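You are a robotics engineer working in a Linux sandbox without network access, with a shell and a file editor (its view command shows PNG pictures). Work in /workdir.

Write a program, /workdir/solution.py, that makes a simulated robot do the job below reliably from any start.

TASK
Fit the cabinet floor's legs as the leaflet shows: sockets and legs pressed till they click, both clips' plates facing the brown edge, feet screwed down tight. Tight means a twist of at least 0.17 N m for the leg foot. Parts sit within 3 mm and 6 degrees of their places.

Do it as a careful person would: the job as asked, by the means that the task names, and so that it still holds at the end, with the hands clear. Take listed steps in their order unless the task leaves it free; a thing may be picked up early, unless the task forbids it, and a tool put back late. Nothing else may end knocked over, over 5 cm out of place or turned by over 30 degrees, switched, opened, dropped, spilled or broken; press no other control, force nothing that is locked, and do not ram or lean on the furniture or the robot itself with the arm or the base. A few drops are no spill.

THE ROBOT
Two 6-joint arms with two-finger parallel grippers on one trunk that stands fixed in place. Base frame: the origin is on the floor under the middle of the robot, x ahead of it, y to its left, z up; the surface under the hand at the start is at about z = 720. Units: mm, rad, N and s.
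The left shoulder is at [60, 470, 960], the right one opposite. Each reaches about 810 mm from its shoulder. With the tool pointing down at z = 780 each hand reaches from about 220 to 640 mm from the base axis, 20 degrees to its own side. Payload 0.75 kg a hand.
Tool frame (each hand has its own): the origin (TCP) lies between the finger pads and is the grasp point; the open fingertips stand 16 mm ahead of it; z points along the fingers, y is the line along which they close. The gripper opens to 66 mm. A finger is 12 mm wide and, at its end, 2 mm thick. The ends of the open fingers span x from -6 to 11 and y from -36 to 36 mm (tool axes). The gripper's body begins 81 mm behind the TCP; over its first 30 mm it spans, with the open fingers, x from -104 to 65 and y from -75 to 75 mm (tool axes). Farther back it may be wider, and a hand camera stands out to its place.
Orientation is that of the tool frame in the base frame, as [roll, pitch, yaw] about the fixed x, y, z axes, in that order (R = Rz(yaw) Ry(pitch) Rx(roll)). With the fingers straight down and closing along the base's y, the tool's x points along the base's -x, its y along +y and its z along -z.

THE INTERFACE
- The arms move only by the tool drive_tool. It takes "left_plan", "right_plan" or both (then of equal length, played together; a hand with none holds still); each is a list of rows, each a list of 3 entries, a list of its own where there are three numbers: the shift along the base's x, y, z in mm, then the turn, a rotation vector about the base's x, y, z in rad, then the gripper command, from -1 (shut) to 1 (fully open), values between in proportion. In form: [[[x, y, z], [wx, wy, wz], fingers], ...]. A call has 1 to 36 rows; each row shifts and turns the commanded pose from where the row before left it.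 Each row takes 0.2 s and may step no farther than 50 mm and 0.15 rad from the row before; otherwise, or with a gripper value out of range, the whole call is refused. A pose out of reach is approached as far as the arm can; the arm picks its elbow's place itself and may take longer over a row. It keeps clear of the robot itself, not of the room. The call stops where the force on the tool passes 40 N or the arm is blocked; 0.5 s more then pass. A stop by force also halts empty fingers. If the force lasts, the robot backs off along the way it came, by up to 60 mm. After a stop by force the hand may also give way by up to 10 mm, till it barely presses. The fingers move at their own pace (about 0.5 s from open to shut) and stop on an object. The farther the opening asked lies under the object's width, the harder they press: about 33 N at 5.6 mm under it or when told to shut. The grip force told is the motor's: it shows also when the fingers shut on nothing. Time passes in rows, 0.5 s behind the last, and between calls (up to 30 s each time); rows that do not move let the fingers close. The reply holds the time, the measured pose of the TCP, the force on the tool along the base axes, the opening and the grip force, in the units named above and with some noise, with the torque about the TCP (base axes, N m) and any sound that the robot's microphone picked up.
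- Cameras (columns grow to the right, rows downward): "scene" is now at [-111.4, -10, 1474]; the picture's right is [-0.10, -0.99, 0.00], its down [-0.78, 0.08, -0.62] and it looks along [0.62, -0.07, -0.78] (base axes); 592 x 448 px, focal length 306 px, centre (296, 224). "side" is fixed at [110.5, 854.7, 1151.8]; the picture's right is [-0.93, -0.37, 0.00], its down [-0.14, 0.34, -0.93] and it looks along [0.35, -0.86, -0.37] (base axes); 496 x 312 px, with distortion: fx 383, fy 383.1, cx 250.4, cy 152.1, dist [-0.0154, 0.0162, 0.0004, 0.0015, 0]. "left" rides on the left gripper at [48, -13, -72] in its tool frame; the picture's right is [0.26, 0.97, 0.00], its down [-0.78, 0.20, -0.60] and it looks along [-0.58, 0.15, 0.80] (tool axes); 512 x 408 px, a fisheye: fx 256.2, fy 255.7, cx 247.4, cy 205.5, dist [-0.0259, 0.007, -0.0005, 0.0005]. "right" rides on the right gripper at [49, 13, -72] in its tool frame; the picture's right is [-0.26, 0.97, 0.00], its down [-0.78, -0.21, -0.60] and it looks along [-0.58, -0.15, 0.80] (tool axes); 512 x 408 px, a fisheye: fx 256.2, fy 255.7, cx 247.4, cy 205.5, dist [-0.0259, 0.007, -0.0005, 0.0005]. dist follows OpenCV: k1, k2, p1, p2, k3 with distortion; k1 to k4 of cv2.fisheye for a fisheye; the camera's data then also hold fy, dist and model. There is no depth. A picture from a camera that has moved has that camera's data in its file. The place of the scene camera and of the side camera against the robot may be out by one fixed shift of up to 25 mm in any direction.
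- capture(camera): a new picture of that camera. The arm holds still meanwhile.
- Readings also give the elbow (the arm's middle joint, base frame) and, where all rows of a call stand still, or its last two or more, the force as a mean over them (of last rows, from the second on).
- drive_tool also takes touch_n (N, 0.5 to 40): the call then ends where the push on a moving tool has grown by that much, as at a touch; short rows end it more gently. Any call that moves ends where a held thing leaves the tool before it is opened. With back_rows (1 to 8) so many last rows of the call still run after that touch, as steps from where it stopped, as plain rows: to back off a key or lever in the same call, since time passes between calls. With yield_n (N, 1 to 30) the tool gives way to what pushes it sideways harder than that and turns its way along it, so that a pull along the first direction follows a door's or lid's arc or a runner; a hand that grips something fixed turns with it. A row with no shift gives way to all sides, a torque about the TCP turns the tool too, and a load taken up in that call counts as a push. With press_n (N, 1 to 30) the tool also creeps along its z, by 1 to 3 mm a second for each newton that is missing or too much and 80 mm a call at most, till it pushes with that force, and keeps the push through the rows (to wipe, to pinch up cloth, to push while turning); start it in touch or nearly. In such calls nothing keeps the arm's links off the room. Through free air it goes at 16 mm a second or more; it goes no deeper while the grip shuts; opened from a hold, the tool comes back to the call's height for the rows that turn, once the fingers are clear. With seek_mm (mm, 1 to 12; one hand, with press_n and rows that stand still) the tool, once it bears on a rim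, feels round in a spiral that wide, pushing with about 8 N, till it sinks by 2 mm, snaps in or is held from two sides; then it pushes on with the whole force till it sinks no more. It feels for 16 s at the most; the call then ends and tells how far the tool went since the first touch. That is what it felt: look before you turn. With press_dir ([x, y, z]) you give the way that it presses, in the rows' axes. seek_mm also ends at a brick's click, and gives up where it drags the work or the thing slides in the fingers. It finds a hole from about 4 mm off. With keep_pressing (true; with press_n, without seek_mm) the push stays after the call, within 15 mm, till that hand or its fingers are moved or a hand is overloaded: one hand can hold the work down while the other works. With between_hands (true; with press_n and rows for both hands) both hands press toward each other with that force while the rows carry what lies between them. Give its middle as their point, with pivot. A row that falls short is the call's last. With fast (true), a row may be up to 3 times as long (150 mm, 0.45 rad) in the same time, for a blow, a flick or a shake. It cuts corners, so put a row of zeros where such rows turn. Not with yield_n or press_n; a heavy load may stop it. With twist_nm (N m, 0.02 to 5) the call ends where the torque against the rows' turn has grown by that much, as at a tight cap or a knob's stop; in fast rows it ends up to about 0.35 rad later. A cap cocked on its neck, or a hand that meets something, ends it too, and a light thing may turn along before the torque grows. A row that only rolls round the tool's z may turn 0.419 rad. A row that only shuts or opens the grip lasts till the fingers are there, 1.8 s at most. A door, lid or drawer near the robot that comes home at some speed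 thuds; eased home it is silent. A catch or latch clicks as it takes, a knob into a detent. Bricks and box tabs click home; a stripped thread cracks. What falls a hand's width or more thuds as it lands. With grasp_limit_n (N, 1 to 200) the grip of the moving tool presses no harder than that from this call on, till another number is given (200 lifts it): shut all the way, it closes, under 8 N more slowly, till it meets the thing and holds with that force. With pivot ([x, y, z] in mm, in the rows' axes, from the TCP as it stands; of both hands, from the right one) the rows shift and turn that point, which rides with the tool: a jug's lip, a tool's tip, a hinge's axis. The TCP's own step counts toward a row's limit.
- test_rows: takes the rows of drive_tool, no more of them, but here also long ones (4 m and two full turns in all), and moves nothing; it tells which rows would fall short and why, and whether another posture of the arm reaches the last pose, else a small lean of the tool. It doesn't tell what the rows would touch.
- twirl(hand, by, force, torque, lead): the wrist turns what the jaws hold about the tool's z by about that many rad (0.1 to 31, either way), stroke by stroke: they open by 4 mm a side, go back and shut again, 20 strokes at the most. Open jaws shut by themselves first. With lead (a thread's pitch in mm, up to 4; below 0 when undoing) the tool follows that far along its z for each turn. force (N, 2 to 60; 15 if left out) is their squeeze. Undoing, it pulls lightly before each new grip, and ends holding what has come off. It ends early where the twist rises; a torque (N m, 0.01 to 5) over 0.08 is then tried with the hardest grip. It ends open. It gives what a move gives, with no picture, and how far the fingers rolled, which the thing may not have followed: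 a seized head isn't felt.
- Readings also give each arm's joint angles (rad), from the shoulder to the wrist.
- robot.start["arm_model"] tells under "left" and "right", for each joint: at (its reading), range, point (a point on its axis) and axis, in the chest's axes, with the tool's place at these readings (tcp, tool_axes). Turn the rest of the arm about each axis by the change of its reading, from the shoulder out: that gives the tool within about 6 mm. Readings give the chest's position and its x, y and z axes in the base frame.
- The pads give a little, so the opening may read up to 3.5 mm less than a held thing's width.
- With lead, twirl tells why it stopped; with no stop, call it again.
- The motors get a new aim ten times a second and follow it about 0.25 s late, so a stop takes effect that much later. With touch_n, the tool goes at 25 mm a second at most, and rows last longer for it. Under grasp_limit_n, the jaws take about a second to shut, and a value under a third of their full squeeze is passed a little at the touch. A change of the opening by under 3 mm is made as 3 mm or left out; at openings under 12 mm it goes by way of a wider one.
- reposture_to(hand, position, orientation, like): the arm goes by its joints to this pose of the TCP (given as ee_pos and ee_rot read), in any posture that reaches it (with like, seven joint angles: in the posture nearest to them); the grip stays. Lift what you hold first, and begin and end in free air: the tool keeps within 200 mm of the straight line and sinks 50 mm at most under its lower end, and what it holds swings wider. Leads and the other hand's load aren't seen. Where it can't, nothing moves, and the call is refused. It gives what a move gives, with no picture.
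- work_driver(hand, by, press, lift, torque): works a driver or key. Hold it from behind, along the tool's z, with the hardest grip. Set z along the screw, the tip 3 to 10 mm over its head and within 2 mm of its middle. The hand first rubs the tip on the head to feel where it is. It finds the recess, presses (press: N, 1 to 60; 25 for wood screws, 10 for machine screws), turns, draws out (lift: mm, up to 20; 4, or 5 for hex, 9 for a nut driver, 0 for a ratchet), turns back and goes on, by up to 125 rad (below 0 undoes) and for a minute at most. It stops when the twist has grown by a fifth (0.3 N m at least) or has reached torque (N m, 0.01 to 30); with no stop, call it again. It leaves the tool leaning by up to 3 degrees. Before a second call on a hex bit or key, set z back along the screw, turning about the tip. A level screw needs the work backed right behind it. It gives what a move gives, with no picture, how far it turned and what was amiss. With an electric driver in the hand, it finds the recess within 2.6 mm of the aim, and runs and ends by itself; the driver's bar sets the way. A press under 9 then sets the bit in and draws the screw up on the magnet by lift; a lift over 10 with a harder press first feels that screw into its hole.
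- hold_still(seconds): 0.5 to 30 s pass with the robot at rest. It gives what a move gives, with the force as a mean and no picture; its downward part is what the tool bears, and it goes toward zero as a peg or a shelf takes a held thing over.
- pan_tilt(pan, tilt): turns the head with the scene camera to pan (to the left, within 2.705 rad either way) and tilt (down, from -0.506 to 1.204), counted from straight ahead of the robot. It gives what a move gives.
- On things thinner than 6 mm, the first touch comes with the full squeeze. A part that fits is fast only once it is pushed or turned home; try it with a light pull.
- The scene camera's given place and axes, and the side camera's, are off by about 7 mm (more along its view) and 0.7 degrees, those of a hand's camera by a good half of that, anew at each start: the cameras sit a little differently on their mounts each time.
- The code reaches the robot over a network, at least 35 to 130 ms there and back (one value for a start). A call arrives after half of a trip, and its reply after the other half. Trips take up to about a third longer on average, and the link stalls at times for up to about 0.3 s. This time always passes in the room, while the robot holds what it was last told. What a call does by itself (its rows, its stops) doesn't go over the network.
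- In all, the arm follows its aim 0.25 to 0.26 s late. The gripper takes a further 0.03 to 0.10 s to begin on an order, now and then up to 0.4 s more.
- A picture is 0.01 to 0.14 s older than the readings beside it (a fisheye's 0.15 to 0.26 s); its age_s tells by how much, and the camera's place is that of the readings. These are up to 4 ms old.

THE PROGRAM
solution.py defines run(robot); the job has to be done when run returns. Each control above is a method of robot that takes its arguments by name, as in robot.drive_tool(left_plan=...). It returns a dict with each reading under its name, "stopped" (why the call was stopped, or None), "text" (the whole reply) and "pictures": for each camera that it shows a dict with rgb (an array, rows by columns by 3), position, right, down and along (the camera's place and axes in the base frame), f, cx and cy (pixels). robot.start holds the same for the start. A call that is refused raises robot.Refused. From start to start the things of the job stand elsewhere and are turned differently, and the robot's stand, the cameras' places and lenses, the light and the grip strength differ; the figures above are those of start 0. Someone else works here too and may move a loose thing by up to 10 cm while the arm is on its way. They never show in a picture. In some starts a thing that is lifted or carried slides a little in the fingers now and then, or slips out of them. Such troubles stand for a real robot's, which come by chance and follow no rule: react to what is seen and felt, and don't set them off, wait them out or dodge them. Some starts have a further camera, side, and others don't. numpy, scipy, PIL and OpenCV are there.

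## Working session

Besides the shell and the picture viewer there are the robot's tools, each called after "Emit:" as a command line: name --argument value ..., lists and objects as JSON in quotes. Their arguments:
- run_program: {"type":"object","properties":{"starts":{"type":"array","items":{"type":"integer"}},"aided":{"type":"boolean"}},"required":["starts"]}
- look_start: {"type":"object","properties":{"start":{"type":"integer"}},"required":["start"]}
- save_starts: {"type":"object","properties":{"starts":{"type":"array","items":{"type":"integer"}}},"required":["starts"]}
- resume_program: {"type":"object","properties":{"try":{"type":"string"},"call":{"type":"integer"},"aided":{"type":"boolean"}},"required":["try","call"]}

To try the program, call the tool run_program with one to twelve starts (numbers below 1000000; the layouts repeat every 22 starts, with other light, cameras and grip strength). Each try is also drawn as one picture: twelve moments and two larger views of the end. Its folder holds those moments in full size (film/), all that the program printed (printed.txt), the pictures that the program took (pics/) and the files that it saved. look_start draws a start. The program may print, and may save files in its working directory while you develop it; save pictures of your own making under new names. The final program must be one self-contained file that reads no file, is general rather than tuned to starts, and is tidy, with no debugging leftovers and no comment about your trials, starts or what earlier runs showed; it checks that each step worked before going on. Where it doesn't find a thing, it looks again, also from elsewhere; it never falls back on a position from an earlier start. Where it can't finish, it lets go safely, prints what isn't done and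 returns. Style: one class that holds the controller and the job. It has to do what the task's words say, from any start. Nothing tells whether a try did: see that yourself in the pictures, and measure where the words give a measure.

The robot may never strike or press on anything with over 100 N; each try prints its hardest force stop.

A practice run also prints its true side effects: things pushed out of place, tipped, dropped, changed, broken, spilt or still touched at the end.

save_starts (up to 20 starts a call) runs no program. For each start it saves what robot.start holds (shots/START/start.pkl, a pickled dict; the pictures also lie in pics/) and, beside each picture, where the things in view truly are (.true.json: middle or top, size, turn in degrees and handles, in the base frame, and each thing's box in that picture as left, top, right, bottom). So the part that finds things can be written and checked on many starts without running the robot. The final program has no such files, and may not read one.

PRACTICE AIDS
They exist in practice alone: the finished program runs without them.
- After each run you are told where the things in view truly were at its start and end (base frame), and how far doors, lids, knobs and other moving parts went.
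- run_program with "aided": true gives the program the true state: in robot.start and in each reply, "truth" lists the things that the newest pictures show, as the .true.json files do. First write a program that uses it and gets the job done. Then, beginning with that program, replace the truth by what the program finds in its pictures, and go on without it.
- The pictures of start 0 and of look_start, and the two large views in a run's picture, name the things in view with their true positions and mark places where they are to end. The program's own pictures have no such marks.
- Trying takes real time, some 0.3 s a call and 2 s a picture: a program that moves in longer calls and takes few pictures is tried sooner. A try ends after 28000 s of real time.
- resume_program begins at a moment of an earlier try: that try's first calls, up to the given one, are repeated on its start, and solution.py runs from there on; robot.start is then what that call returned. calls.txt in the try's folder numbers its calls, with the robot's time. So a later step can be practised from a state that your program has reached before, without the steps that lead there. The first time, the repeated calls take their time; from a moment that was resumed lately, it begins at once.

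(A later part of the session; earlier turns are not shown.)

View /workdir/tmp/a.png

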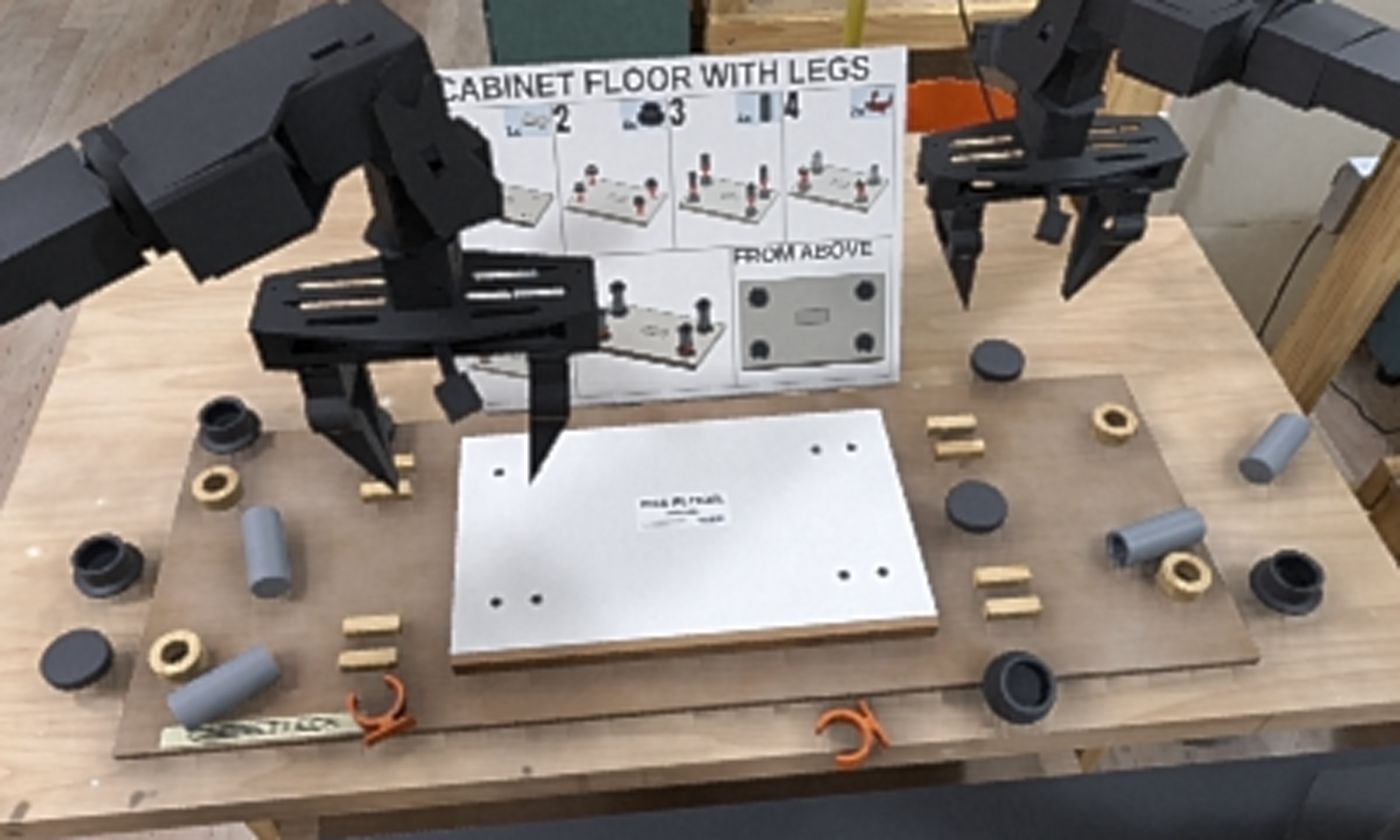

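View /workdir/tmp/b.png

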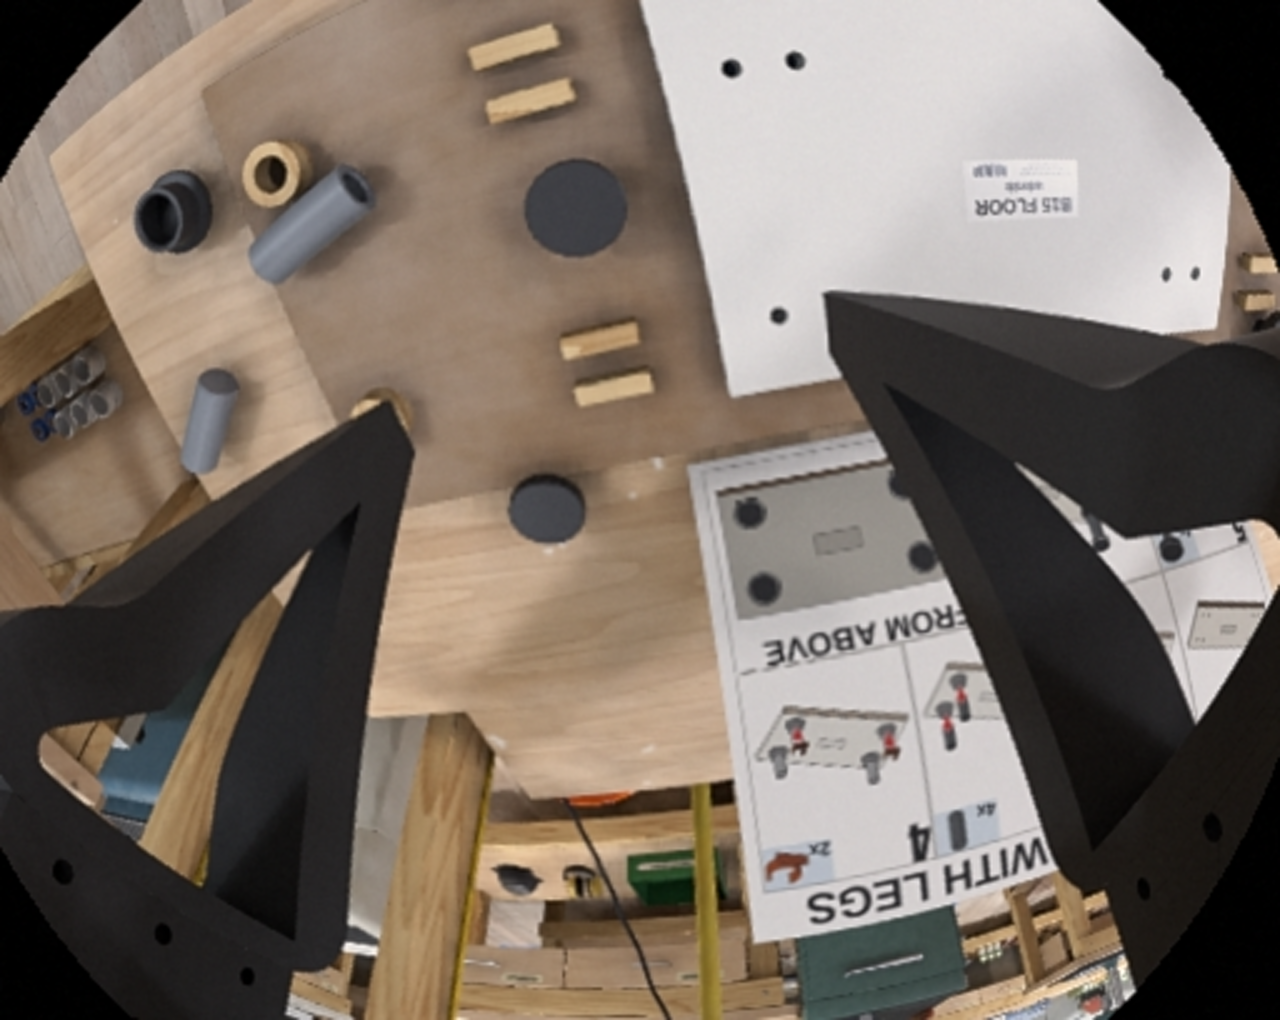

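View /workdir/tmp/c.png

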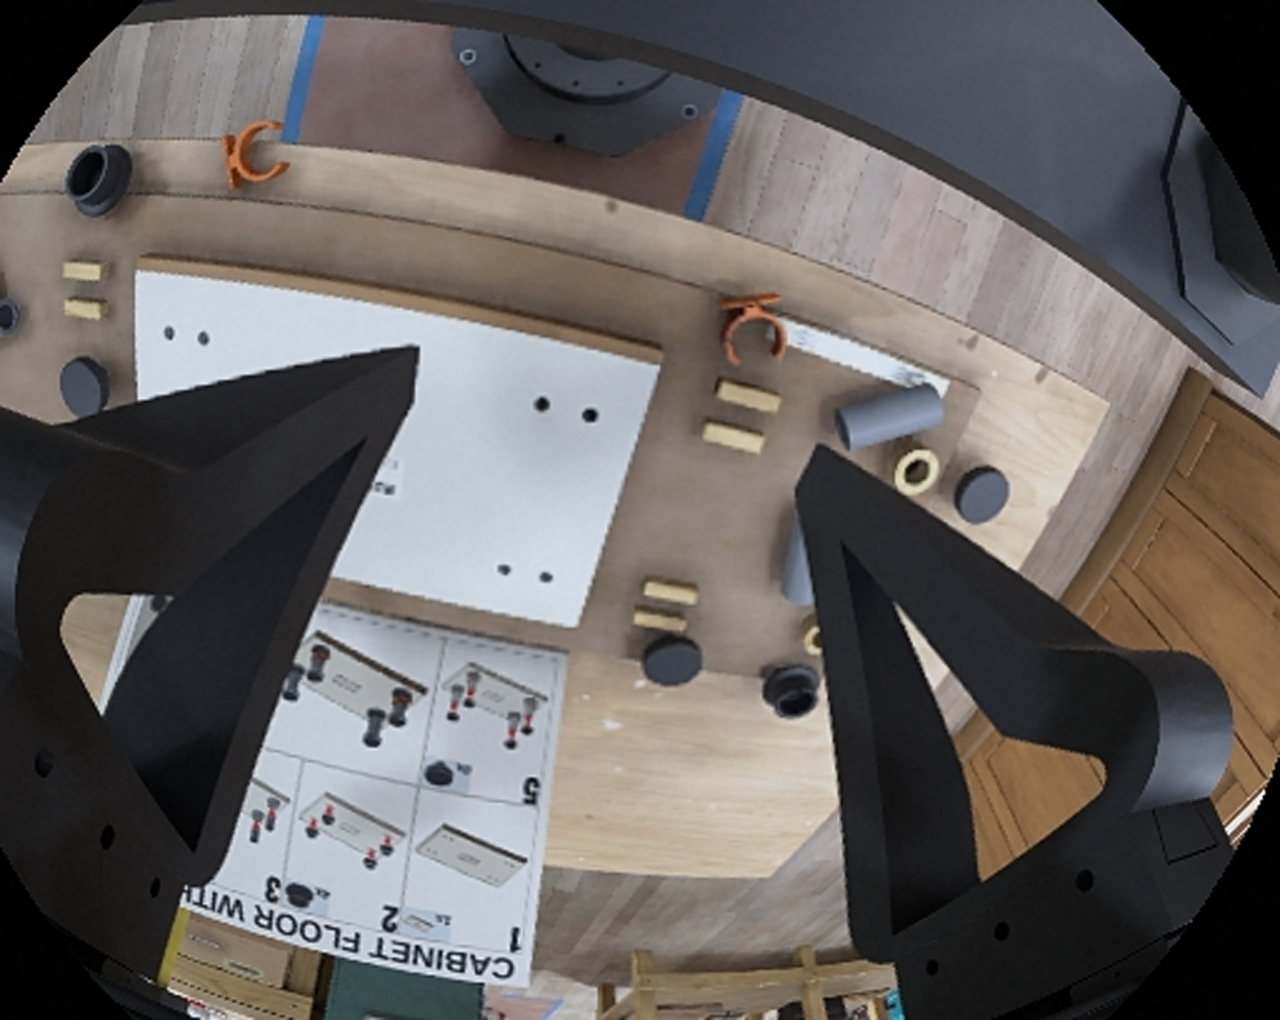

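View /workdir/tmp/d.png

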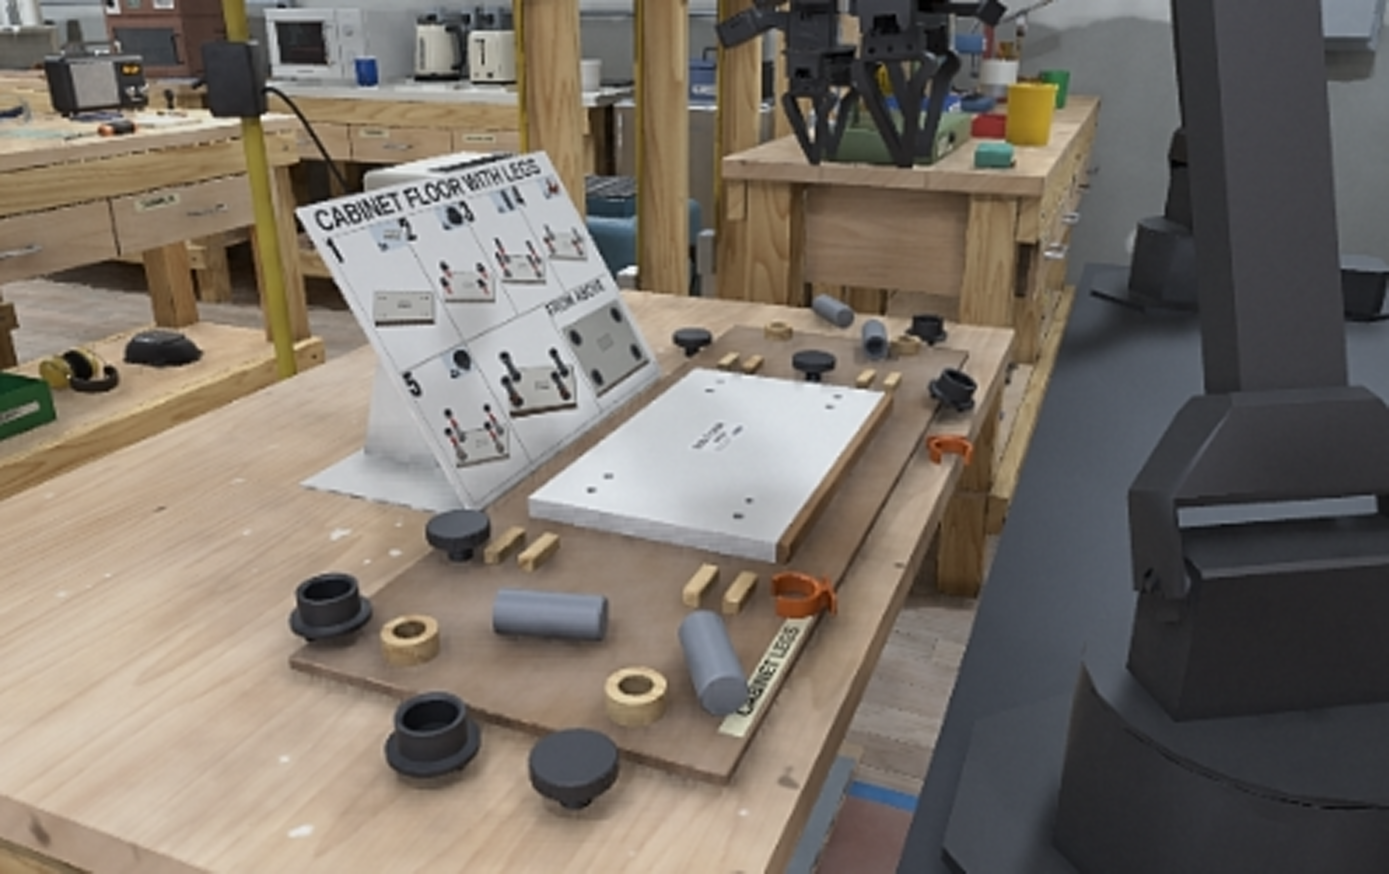

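```bash
cd /workdir; python3 -c "
import cv2, numpy as np
for g in range(4):
    ims=[]
    for s in range(g*6,min(20,g*6+6)):
        im=cv2.imread(f'shots/{s}/pics/000_scene.png')
        print(s, im.shape)
        im=cv2.resize(im,(740,560),interpolation=cv2.INTER_CUBIC)
        cv2.putText(im,str(s),(10,30),0,1,(0,255,255),2)
        ims.append(im[:450])
    while len(ims)<6: ims.append(np.zeros_like(ims[0]))
    cv2.imwrite(f'tmp/g{g}.png',np.vstack([np.hstack(ims[i:i+2]) for i in (0,2,4)]))
"
python3 -c "
import json,glob,pickle
for s in range(20):
    th={}
    for f in glob.glob(f'shots/{s}/pics/*.true.json'):
        for t in json.load(open(f))['things']:
            th[(t['name'],tuple(t['centre']))]=t
    d=pickle.load(open(f'shots/{s}/start.pkl','rb'))
    print('==',s,list(d['pictures']),d['left_ee_pos'],d['right_ee_pos'],d['head pan, tilt'],d['chest position'], d['pictures']['scene']['position'],d['pictures']['scene']['f'],d['pictures']['left']['f'])
    if s<6:
      for k in sorted(th): t=th[k]; print('  ',t['name'],t['centre'],t['size'],t['yaw'],t['tilt'],t['foot_top_z'])
    else:
      for k in sorted(th):
        t=th[k]
        if 'floor' in t['name'] or 'board' in t['name'] or (t['tilt'] not in (0,90)) or (t['tilt']==90 and t['name']!='cabinet leg') or (t['tilt']==0 and t['name']=='cabinet leg'): print('  ',t['name'],t['centre'],t['size'],t['yaw'],t['tilt'],t['foot_top_z'])
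"

```

```text
0 (448, 592, 3)
1 (448, 592, 3)
2 (448, 592, 3)
3 (448, 592, 3)
4 (448, 592, 3)
5 (448, 592, 3)
6 (448, 592, 3)
7 (448, 592, 3)
8 (448, 592, 3)
9 (448, 592, 3)
10 (448, 592, 3)
11 (448, 592, 3)
12 (448, 592, 3)
13 (448, 592, 3)
14 (448, 592, 3)
15 (448, 592, 3)
16 (448, 592, 3)
17 (448, 592, 3)
18 (448, 592, 3)
19 (448, 592, 3)
== 0 ['scene', 'right', 'left', 'side'] [282.1, 61.4, 1052.7] [444.6, -279.6, 1006.7] [-0.105, 0.901] [-0.1, -0.1, 960.2] [-111.4  -10.  1474. ] 305.8 256.2
   cabinet floor [460.0, -60.0, 741.0] [380.0, 234.0, 18.0] -90.0 0 [732.0, 750.0]
   cabinet leg [341.0, 298.0, 748.0] [31.0, 31.0, 75.0] -57.0 90 [732.0, 763.0]
   cabinet leg [413.0, -451.0, 748.0] [31.0, 31.0, 75.0] 105.0 90 [732.0, 763.0]
   cabinet leg [466.0, 287.0, 748.0] [31.0, 31.0, 75.0] 14.0 90 [732.0, 763.0]
   cabinet leg [507.0, -601.0, 736.0] [31.0, 31.0, 75.0] -139.0 90 [714.0, 758.0]
   cabinet legs kit board [460.0, -60.0, 734.0] [880.0, 320.0, 29.0] -90.0 0 [720.0, 749.0]
   leg foot [378.0, 418.0, 735.0] [49.0, 49.0, 31.0] -96.0 0 [720.0, 751.0]
   leg foot [451.0, -306.0, 747.0] [49.0, 49.0, 31.0] 155.0 0 [732.0, 763.0]
   leg foot [590.0, 215.0, 747.0] [49.0, 49.0, 31.0] 115.0 0 [732.0, 763.0]
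   leg foot [634.0, -378.0, 735.0] [49.0, 49.0, 31.0] 40.0 0 [720.0, 751.0]
   leg socket [287.0, -300.0, 743.0] [55.0, 55.0, 35.0] 0.0 22 [717.0, 770.0]
   leg socket [364.0, -547.0, 737.0] [55.0, 55.0, 35.0] -56.0 0 [720.0, 755.0]
   leg socket [472.0, 421.0, 737.0] [55.0, 55.0, 35.0] 3.0 0 [720.0, 755.0]
   leg socket [612.0, 342.0, 749.0] [55.0, 55.0, 35.0] 64.0 0 [732.0, 767.0]
   toe-kick clip [267.0, -167.0, 727.0] [40.0, 42.0, 15.0] 21.0 0 [720.0, 735.0]
   toe-kick clip [315.0, 182.0, 739.0] [40.0, 42.0, 15.0] -64.0 0 [732.0, 747.0]
== 1 ['scene', 'right', 'left', 'side'] [347.9, 232.0, 1073.5] [283.0, -55.7, 1029.5] [0.009, 1.127] [-0.1, -0.1, 960.1] [-1.3150e+02  7.0000e-01  1.4545e+03] 262.2 256.2
   cabinet floor [460.0, 40.0, 741.0] [380.0, 234.0, 18.0] -90.0 0 [732.0, 750.0]
   cabinet leg [292.0, -374.0, 746.0] [31.0, 31.0, 75.0] -180.0 72 [719.0, 773.0]
   cabinet leg [308.0, 408.0, 748.0] [31.0, 31.0, 75.0] -89.0 90 [732.0, 763.0]
   cabinet leg [538.0, -447.0, 736.0] [31.0, 31.0, 75.0] -15.0 90 [720.0, 751.0]
   cabinet leg [562.0, 500.0, 743.0] [31.0, 31.0, 75.0] 90.0 78 [718.0, 768.0]
   cabinet legs kit board [460.0, 40.0, 734.0] [880.0, 320.0, 29.0] -90.0 0 [720.0, 749.0]
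   leg foot [341.0, -302.0, 747.0] [49.0, 49.0, 31.0] -167.0 0 [732.0, 763.0]
   leg foot [388.0, 405.0, 747.0] [49.0, 49.0, 31.0] 178.0 0 [732.0, 763.0]
   leg foot [420.0, 494.0, 735.0] [49.0, 49.0, 31.0] 129.0 0 [720.0, 751.0]
   leg foot [425.0, -267.0, 747.0] [49.0, 49.0, 31.0] -101.0 0 [732.0, 763.0]
   leg socket [330.0, 320.0, 750.0] [55.0, 55.0, 35.0] -32.0 3 [731.0, 770.0]
   leg socket [465.0, -431.0, 737.0] [55.0, 55.0, 35.0] -175.0 0 [720.0, 755.0]
   leg socket [497.0, 279.0, 749.0] [55.0, 55.0, 35.0] 117.0 25 [722.0, 777.0]
   leg socket [531.0, -285.0, 749.0] [55.0, 55.0, 35.0] 168.0 0 [732.0, 767.0]
   toe-kick clip [334.0, 497.0, 734.0] [40.0, 42.0, 15.0] -122.0 17 [720.0, 748.0]
   toe-kick clip [427.0, -193.0, 739.0] [40.0, 42.0, 15.0] 18.0 0 [732.0, 747.0]
== 2 ['scene', 'right', 'left', 'side'] [382.7, 164.2, 972.8] [341.3, -85.8, 966.2] [0.056, 0.749] [-0.1, 0.1, 959.9] [ -99.9    5.9 1489.4] 290.7 256.2
   cabinet floor [510.0, -10.0, 741.0] [380.0, 234.0, 18.0] -90.0 0 [732.0, 750.0]
   cabinet leg [465.0, -243.0, 748.0] [31.0, 31.0, 75.0] 112.0 90 [732.0, 763.0]
   cabinet leg [501.0, 315.0, 748.0] [31.0, 31.0, 75.0] 38.0 90 [732.0, 763.0]
   cabinet leg [618.0, -499.0, 736.0] [31.0, 31.0, 75.0] 7.0 90 [720.0, 751.0]
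   cabinet leg [647.0, 244.0, 748.0] [31.0, 31.0, 75.0] -105.0 90 [732.0, 763.0]
   cabinet legs kit board [510.0, -10.0, 734.0] [880.0, 320.0, 29.0] -90.0 0 [720.0, 749.0]
   leg foot [349.0, -468.0, 735.0] [49.0, 49.0, 31.0] -173.0 0 [720.0, 751.0]
   leg foot [353.0, 324.0, 747.0] [49.0, 49.0, 31.0] -175.0 0 [732.0, 763.0]
   leg foot [576.0, 452.0, 737.0] [49.0, 49.0, 31.0] -158.0 50 [702.0, 771.0]
   leg foot [645.0, -412.0, 747.0] [49.0, 49.0, 31.0] 130.0 0 [732.0, 763.0]
   leg socket [365.0, -250.0, 749.0] [55.0, 55.0, 35.0] 164.0 0 [732.0, 767.0]
   leg socket [377.0, 240.0, 749.0] [55.0, 55.0, 35.0] 98.0 25 [722.0, 777.0]
   leg socket [496.0, 244.0, 749.0] [55.0, 55.0, 35.0] 116.0 0 [732.0, 767.0]
   leg socket [580.0, -262.0, 751.0] [55.0, 55.0, 35.0] 149.0 0 [734.0, 769.0]
   toe-kick clip [377.0, 473.0, 727.0] [40.0, 42.0, 15.0] -44.0 0 [720.0, 735.0]
   toe-kick clip [692.0, -287.0, 734.0] [40.0, 42.0, 15.0] -11.0 19 [720.0, 747.0]
== 3 ['scene', 'right', 'left', 'side'] [382.1, 166.6, 982.1] [341.4, -88.0, 977.1] [0.18, 1.08] [0.0, 0.1, 960.1] [-128.2   14.3 1458.2] 232.5 256.2
   cabinet floor [510.0, 40.0, 741.0] [380.0, 234.0, 18.0] -90.0 0 [732.0, 750.0]
   cabinet leg [326.0, 111.0, 736.0] [31.0, 31.0, 75.0] 105.0 90 [720.0, 751.0]
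   cabinet leg [380.0, 380.0, 748.0] [31.0, 31.0, 75.0] -94.0 90 [732.0, 763.0]
   cabinet leg [387.0, -428.0, 742.0] [31.0, 31.0, 75.0] -90.0 100 [718.0, 766.0]
   cabinet leg [650.0, -396.0, 748.0] [31.0, 31.0, 75.0] -1.0 90 [732.0, 763.0]
   cabinet legs kit board [510.0, 40.0, 734.0] [880.0, 320.0, 29.0] -90.0 0 [720.0, 749.0]
   leg foot [332.0, -199.0, 737.0] [49.0, 49.0, 31.0] 159.0 50 [702.0, 771.0]
   leg foot [381.0, 509.0, 735.0] [49.0, 49.0, 31.0] -87.0 0 [720.0, 751.0]
   leg foot [588.0, 541.0, 735.0] [49.0, 49.0, 31.0] 78.0 0 [720.0, 751.0]
   leg foot [657.0, -285.0, 747.0] [49.0, 49.0, 31.0] -4.0 0 [732.0, 763.0]
   leg socket [373.0, -273.0, 749.0] [55.0, 55.0, 35.0] 1.0 0 [732.0, 767.0]
   leg socket [480.0, 296.0, 749.0] [55.0, 55.0, 35.0] 28.0 0 [732.0, 767.0]
   leg socket [595.0, -215.0, 751.0] [55.0, 55.0, 35.0] -90.0 0 [734.0, 769.0]
   leg socket [704.0, 398.0, 737.0] [55.0, 55.0, 35.0] 50.0 25 [710.0, 765.0]
   toe-kick clip [456.0, -260.0, 739.0] [40.0, 42.0, 15.0] 1.0 0 [732.0, 747.0]
   toe-kick clip [503.0, 530.0, 727.0] [40.0, 42.0, 15.0] -47.0 0 [720.0, 735.0]
== 4 ['scene', 'right', 'left', 'side'] [341.1, 241.1, 1059.7] [333.9, -112.8, 1051.9] [-0.037, 1.011] [0.0, 0.1, 960.0] [-120.4   -3.2 1464. ] 229.0 256.2
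   cabinet floor [460.0, 40.0, 741.0] [380.0, 234.0, 18.0] -90.0 0 [732.0, 750.0]
   cabinet leg [307.0, -392.0, 748.0] [31.0, 31.0, 75.0] -173.0 90 [732.0, 763.0]
   cabinet leg [389.0, -277.0, 748.0] [31.0, 31.0, 75.0] 78.0 90 [732.0, 763.0]
   cabinet leg [576.0, 364.0, 748.0] [31.0, 31.0, 75.0] 117.0 90 [732.0, 763.0]
   cabinet leg [613.0, 427.0, 748.0] [31.0, 31.0, 75.0] -1.0 90 [732.0, 763.0]
   cabinet legs kit board [460.0, 40.0, 734.0] [880.0, 320.0, 29.0] -90.0 0 [720.0, 749.0]
   leg foot [302.0, 479.0, 747.0] [49.0, 49.0, 31.0] -62.0 0 [732.0, 763.0]
   leg foot [526.0, -398.0, 747.0] [49.0, 49.0, 31.0] 39.0 0 [732.0, 763.0]
   leg foot [547.0, 496.0, 735.0] [49.0, 49.0, 31.0] 133.0 0 [720.0, 751.0]
   leg foot [612.0, -425.0, 735.0] [49.0, 49.0, 31.0] 146.0 0 [720.0, 751.0]
   leg socket [422.0, -385.0, 749.0] [55.0, 55.0, 35.0] -179.0 0 [732.0, 767.0]
   leg socket [424.0, 337.0, 749.0] [55.0, 55.0, 35.0] 172.0 0 [732.0, 767.0]
   leg socket [545.0, 295.0, 751.0] [55.0, 55.0, 35.0] -90.0 0 [734.0, 769.0]
   leg socket [643.0, -230.0, 741.0] [55.0, 55.0, 35.0] -36.0 34 [705.0, 777.0]
   toe-kick clip [498.0, -261.0, 739.0] [40.0, 42.0, 15.0] 44.0 0 [732.0, 747.0]
   toe-kick clip [636.0, 295.0, 736.0] [40.0, 42.0, 15.0] 70.0 24 [720.0, 751.0]
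== 5 ['scene', 'right', 'left', 'side'] [427.0, 380.5, 1021.4] [285.8, -41.0, 1073.9] [-0.073, 0.712] [0.0, 0.0, 960.0] [ -97.7   -8.  1493.4] 227.8 256.2
   cabinet floor [510.0, 90.0, 741.0] [380.0, 234.0, 18.0] -90.0 0 [732.0, 750.0]
   cabinet leg [365.0, -321.0, 748.0] [31.0, 31.0, 75.0] -177.0 90 [732.0, 763.0]
   cabinet leg [365.0, -246.0, 748.0] [31.0, 31.0, 75.0] -175.0 90 [732.0, 763.0]
   cabinet leg [365.0, 128.0, 748.0] [31.0, 31.0, 75.0] -91.0 90 [732.0, 763.0]
   cabinet leg [596.0, 581.0, 736.0] [31.0, 31.0, 75.0] 110.0 90 [720.0, 751.0]
   cabinet legs kit board [510.0, 90.0, 734.0] [880.0, 320.0, 29.0] -90.0 0 [720.0, 749.0]
   leg foot [425.0, -397.0, 735.0] [49.0, 49.0, 31.0] -18.0 0 [720.0, 751.0]
   leg foot [473.0, 331.0, 747.0] [49.0, 49.0, 31.0] 18.0 0 [732.0, 763.0]
   leg foot [680.0, 492.0, 735.0] [49.0, 49.0, 31.0] 46.0 0 [720.0, 751.0]
   leg foot [688.0, -298.0, 737.0] [49.0, 49.0, 31.0] 91.0 50 [708.0, 765.0]
   leg socket [329.0, 438.0, 737.0] [55.0, 55.0, 35.0] 77.0 25 [710.0, 765.0]
   leg socket [359.0, -181.0, 749.0] [55.0, 55.0, 35.0] 87.0 0 [732.0, 767.0]
   leg socket [471.0, -165.0, 749.0] [55.0, 55.0, 35.0] 124.0 25 [722.0, 777.0]
   leg socket [666.0, 399.0, 743.0] [55.0, 55.0, 35.0] 4.0 23 [714.0, 773.0]
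   toe-kick clip [540.0, 416.0, 739.0] [40.0, 42.0, 15.0] -179.0 0 [732.0, 747.0]
   toe-kick clip [701.0, -186.0, 727.0] [40.0, 42.0, 15.0] -109.0 0 [720.0, 735.0]
== 6 ['scene', 'right', 'left', 'side'] [466.0, 347.6, 978.6] [285.8, -38.5, 1047.2] [0.066, 1.072] [-0.0, 0.0, 960.0] [-126.3    5.2 1458.8] 247.6 256.2
   cabinet floor [510.0, 40.0, 741.0] [380.0, 234.0, 18.0] -90.0 0 [732.0, 750.0]
   cabinet leg [329.0, -366.0, 742.0] [31.0, 31.0, 75.0] 180.0 106 [715.0, 769.0]
   cabinet leg [662.0, 503.0, 743.0] [31.0, 31.0, 75.0] 90.0 78 [719.0, 766.0]
   cabinet legs kit board [510.0, 40.0, 734.0] [880.0, 320.0, 29.0] -90.0 0 [720.0, 749.0]
   leg socket [324.0, 363.0, 737.0] [55.0, 55.0, 35.0] 99.0 29 [708.0, 766.0]
   toe-kick clip [344.0, -63.0, 735.0] [40.0, 42.0, 15.0] -149.0 24 [720.0, 750.0]
== 7 ['scene', 'right', 'left', 'side'] [404.6, 256.2, 1043.3] [370.4, -652.5, 937.5] [0.204, 1.021] [-0.0, 0.1, 960.0] [-123.1   17.3 1463. ] 233.0 256.2
   cabinet floor [460.0, 40.0, 741.0] [380.0, 234.0, 18.0] -90.0 0 [732.0, 750.0]
   cabinet legs kit board [460.0, 40.0, 734.0] [880.0, 320.0, 29.0] -90.0 0 [720.0, 749.0]
   leg foot [639.0, -222.0, 737.0] [49.0, 49.0, 31.0] -73.0 50 [702.0, 771.0]
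   leg socket [297.0, -417.0, 738.0] [55.0, 55.0, 35.0] -159.0 5 [718.0, 758.0]
   leg socket [524.0, -255.0, 749.0] [55.0, 55.0, 35.0] -45.0 25 [722.0, 777.0]
== 8 ['scene', 'right', 'left', 'side'] [323.7, 141.0, 1037.8] [337.4, -103.9, 1046.1] [-0.101, 0.782] [-0.0, 0.1, 960.1] [-102.5  -10.7 1486.1] 303.7 256.2
   cabinet floor [460.0, -60.0, 741.0] [380.0, 234.0, 18.0] -90.0 0 [732.0, 750.0]
   cabinet legs kit board [460.0, -60.0, 734.0] [880.0, 320.0, 29.0] -90.0 0 [720.0, 749.0]
   leg foot [406.0, 330.0, 748.0] [49.0, 49.0, 31.0] -177.0 5 [730.0, 766.0]
   leg foot [695.0, -328.0, 735.0] [49.0, 49.0, 31.0] -109.0 180 [720.0, 751.0]
   leg socket [323.0, -521.0, 738.0] [55.0, 55.0, 35.0] -76.0 1 [720.0, 756.0]
== 9 ['scene', 'right', 'left', 'side'] [356.6, 218.3, 1065.0] [276.3, -82.3, 1065.2] [-0.112, 0.874] [-0.1, -0.1, 959.9] [-109.4  -10.9 1476.6] 289.5 256.2
   cabinet floor [510.0, -60.0, 741.0] [380.0, 234.0, 18.0] -90.0 0 [732.0, 750.0]
   cabinet legs kit board [510.0, -60.0, 734.0] [880.0, 320.0, 29.0] -90.0 0 [720.0, 749.0]
   leg socket [347.0, -340.0, 742.0] [55.0, 55.0, 35.0] 134.0 37 [705.0, 779.0]
== 10 ['scene', 'right', 'left', 'side'] [425.7, 295.0, 1006.9] [347.7, -53.8, 995.4] [0.192, 0.944] [-0.0, 0.0, 960.0] [-116.2   17.6 1469.9] 254.6 256.2
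   cabinet floor [510.0, 40.0, 741.0] [380.0, 234.0, 18.0] -90.0 0 [732.0, 750.0]
   cabinet legs kit board [510.0, 40.0, 734.0] [880.0, 320.0, 29.0] -90.0 0 [720.0, 749.0]
   leg foot [455.0, -358.0, 748.0] [49.0, 49.0, 31.0] -69.0 6 [730.0, 767.0]
   leg foot [634.0, 502.0, 737.0] [49.0, 49.0, 31.0] 158.0 50 [702.0, 771.0]
   leg socket [331.0, -247.0, 737.0] [55.0, 55.0, 35.0] 77.0 25 [710.0, 765.0]
   leg socket [340.0, 202.0, 743.0] [55.0, 55.0, 35.0] -15.0 32 [707.0, 778.0]
   leg socket [562.0, -406.0, 742.0] [55.0, 55.0, 35.0] -35.0 37 [705.0, 779.0]
== 11 ['scene', 'right', 'left', 'side'] [337.5, 101.8, 982.8] [325.4, -136.5, 1020.3] [-0.148, 1.127] [0.1, -0.0, 959.8] [-132.4  -11.1 1454.5] 250.1 256.2
   cabinet floor [460.0, -60.0, 741.0] [380.0, 234.0, 18.0] -90.0 0 [732.0, 750.0]
   cabinet legs kit board [460.0, -60.0, 734.0] [880.0, 320.0, 29.0] -90.0 0 [720.0, 749.0]
   leg foot [280.0, 286.0, 737.0] [49.0, 49.0, 31.0] -94.0 50 [702.0, 771.0]
   leg foot [657.0, -469.0, 737.0] [49.0, 49.0, 31.0] -1.0 50 [708.0, 765.0]
== 12 ['scene', 'right', 'left', 'side'] [338.3, 97.8, 1008.6] [324.6, -137.9, 1029.0] [-0.037, 0.901] [-0.1, 0.1, 960.0] [-111.    -3.6 1474. ] 230.6 256.2
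   cabinet floor [510.0, -10.0, 741.0] [380.0, 234.0, 18.0] -90.0 0 [732.0, 750.0]
   cabinet leg [638.0, -475.0, 742.0] [31.0, 31.0, 75.0] -90.0 79 [719.0, 766.0]
   cabinet legs kit board [510.0, -10.0, 734.0] [880.0, 320.0, 29.0] -90.0 0 [720.0, 749.0]
   leg socket [694.0, 241.0, 738.0] [55.0, 55.0, 35.0] 37.0 3 [719.0, 757.0]
== 13 ['scene', 'right', 'left', 'side'] [359.2, 284.8, 1048.2] [352.2, -10.7, 966.6] [0.187, 0.942] [-0.0, 0.2, 960.1] [-116.    17.2 1470.1] 291.6 256.2
   cabinet floor [460.0, 90.0, 741.0] [380.0, 234.0, 18.0] -90.0 0 [732.0, 750.0]
   cabinet legs kit board [460.0, 90.0, 734.0] [880.0, 320.0, 29.0] -90.0 0 [720.0, 749.0]
   leg foot [280.0, 382.0, 737.0] [49.0, 49.0, 31.0] -109.0 50 [708.0, 765.0]
   leg socket [297.0, -226.0, 743.0] [55.0, 55.0, 35.0] -16.0 22 [717.0, 770.0]
   leg socket [298.0, -324.0, 743.0] [55.0, 55.0, 35.0] 24.0 29 [709.0, 777.0]
   leg socket [640.0, 367.0, 738.0] [55.0, 55.0, 35.0] 61.0 6 [718.0, 758.0]
   toe-kick clip [282.0, 250.0, 734.0] [40.0, 42.0, 15.0] 76.0 19 [720.0, 748.0]
   toe-kick clip [640.0, -183.0, 734.0] [40.0, 42.0, 15.0] 19.0 16 [720.0, 748.0]
== 14 ['scene', 'right', 'left', 'side'] [430.0, 350.8, 1025.2] [346.0, -63.9, 982.0] [0.063, 0.939] [-0.0, 0.1, 960.1] [-114.3    5.8 1470.4] 282.3 256.2
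   cabinet floor [460.0, 40.0, 741.0] [380.0, 234.0, 18.0] -90.0 0 [732.0, 750.0]
   cabinet legs kit board [460.0, 40.0, 734.0] [880.0, 320.0, 29.0] -90.0 0 [720.0, 749.0]
   leg foot [408.0, -366.0, 748.0] [49.0, 49.0, 31.0] 0.0 3 [731.0, 765.0]
   leg foot [691.0, 344.0, 735.0] [49.0, 49.0, 31.0] -93.0 180 [720.0, 751.0]
   leg socket [304.0, -247.0, 743.0] [55.0, 55.0, 35.0] 14.0 22 [716.0, 771.0]
   toe-kick clip [299.0, 359.0, 740.0] [40.0, 42.0, 15.0] -46.0 27 [720.0, 760.0]
== 15 ['scene', 'right', 'left', 'side'] [383.5, 337.9, 1013.2] [350.5, -38.7, 1030.1] [-0.007, 0.965] [-0.2, 0.0, 960.0] [-1.1640e+02 -6.0000e-01  1.4679e+03] 283.4 256.2
   cabinet floor [460.0, 40.0, 741.0] [380.0, 234.0, 18.0] -90.0 0 [732.0, 750.0]
   cabinet legs kit board [460.0, 40.0, 734.0] [880.0, 320.0, 29.0] -90.0 0 [720.0, 749.0]
== 16 ['scene', 'right', 'left', 'side'] [435.1, 368.6, 1044.9] [287.3, -19.2, 944.9] [0.093, 0.993] [-0.1, -0.1, 960.0] [-119.2    8.1 1465.5] 289.7 256.2
   cabinet floor [510.0, 40.0, 741.0] [380.0, 234.0, 18.0] -90.0 0 [732.0, 750.0]
   cabinet legs kit board [510.0, 40.0, 734.0] [880.0, 320.0, 29.0] -90.0 0 [720.0, 749.0]
   leg socket [683.0, 404.0, 742.0] [55.0, 55.0, 35.0] 69.0 37 [705.0, 779.0]
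   leg socket [697.0, -279.0, 737.0] [55.0, 55.0, 35.0] 133.0 25 [710.0, 765.0]
   toe-kick clip [339.0, -145.0, 735.0] [40.0, 42.0, 15.0] -170.0 23 [720.0, 750.0]
== 17 ['scene', 'right', 'left', 'side'] [461.9, 342.4, 979.4] [338.9, -96.6, 1010.9] [-0.131, 0.778] [-0.0, -0.1, 960.0] [-102.7  -13.8 1486.3] 299.3 256.2
   cabinet floor [510.0, -60.0, 741.0] [380.0, 234.0, 18.0] -90.0 0 [732.0, 750.0]
   cabinet leg [386.0, 403.0, 743.0] [31.0, 31.0, 75.0] 90.0 78 [719.0, 767.0]
   cabinet leg [438.0, 413.0, 742.0] [31.0, 31.0, 75.0] 90.0 80 [720.0, 764.0]
   cabinet legs kit board [510.0, -60.0, 734.0] [880.0, 320.0, 29.0] -90.0 0 [720.0, 749.0]
== 18 ['scene', 'right', 'left', 'side'] [430.3, 278.1, 987.3] [340.1, -90.2, 978.4] [-0.154, 1.093] [-0.1, 0.0, 960.0] [-129.   -12.  1457.2] 240.3 256.2
   cabinet floor [510.0, -10.0, 741.0] [380.0, 234.0, 18.0] -90.0 0 [732.0, 750.0]
   cabinet leg [318.0, -275.0, 739.0] [31.0, 31.0, 75.0] 179.0 107 [712.0, 765.0]
   cabinet legs kit board [510.0, -10.0, 734.0] [880.0, 320.0, 29.0] -90.0 0 [720.0, 749.0]
   leg socket [338.0, 263.0, 742.0] [55.0, 55.0, 35.0] -26.0 37 [705.0, 779.0]
   leg socket [357.0, 430.0, 739.0] [55.0, 55.0, 35.0] 22.0 5 [718.0, 759.0]
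   leg socket [671.0, -437.0, 743.0] [55.0, 55.0, 35.0] 160.0 22 [717.0, 770.0]
   toe-kick clip [337.0, -432.0, 735.0] [40.0, 42.0, 15.0] 158.0 21 [719.0, 752.0]
== 19 ['scene', 'right', 'left', 'side'] [381.2, 328.6, 1070.1] [284.8, -41.9, 1037.0] [0.054, 0.726] [0.2, -0.1, 960.0] [ -98.4    5.8 1492. ] 236.5 256.2
   cabinet floor [510.0, 90.0, 741.0] [380.0, 234.0, 18.0] -90.0 0 [732.0, 750.0]
   cabinet leg [378.0, 552.0, 743.0] [31.0, 31.0, 75.0] 90.0 78 [719.0, 767.0]
   cabinet legs kit board [510.0, 90.0, 734.0] [880.0, 320.0, 29.0] -90.0 0 [720.0, 749.0]
   leg socket [339.0, 59.0, 738.0] [55.0, 55.0, 35.0] -80.0 7 [717.0, 758.0]
   leg socket [547.0, -152.0, 750.0] [55.0, 55.0, 35.0] 171.0 3 [731.0, 769.0]
   leg socket [681.0, 435.0, 742.0] [55.0, 55.0, 35.0] -49.0 37 [705.0, 779.0]
   toe-kick clip [336.0, 367.0, 735.0] [40.0, 42.0, 15.0] 124.0 19 [719.0, 752.0]
```

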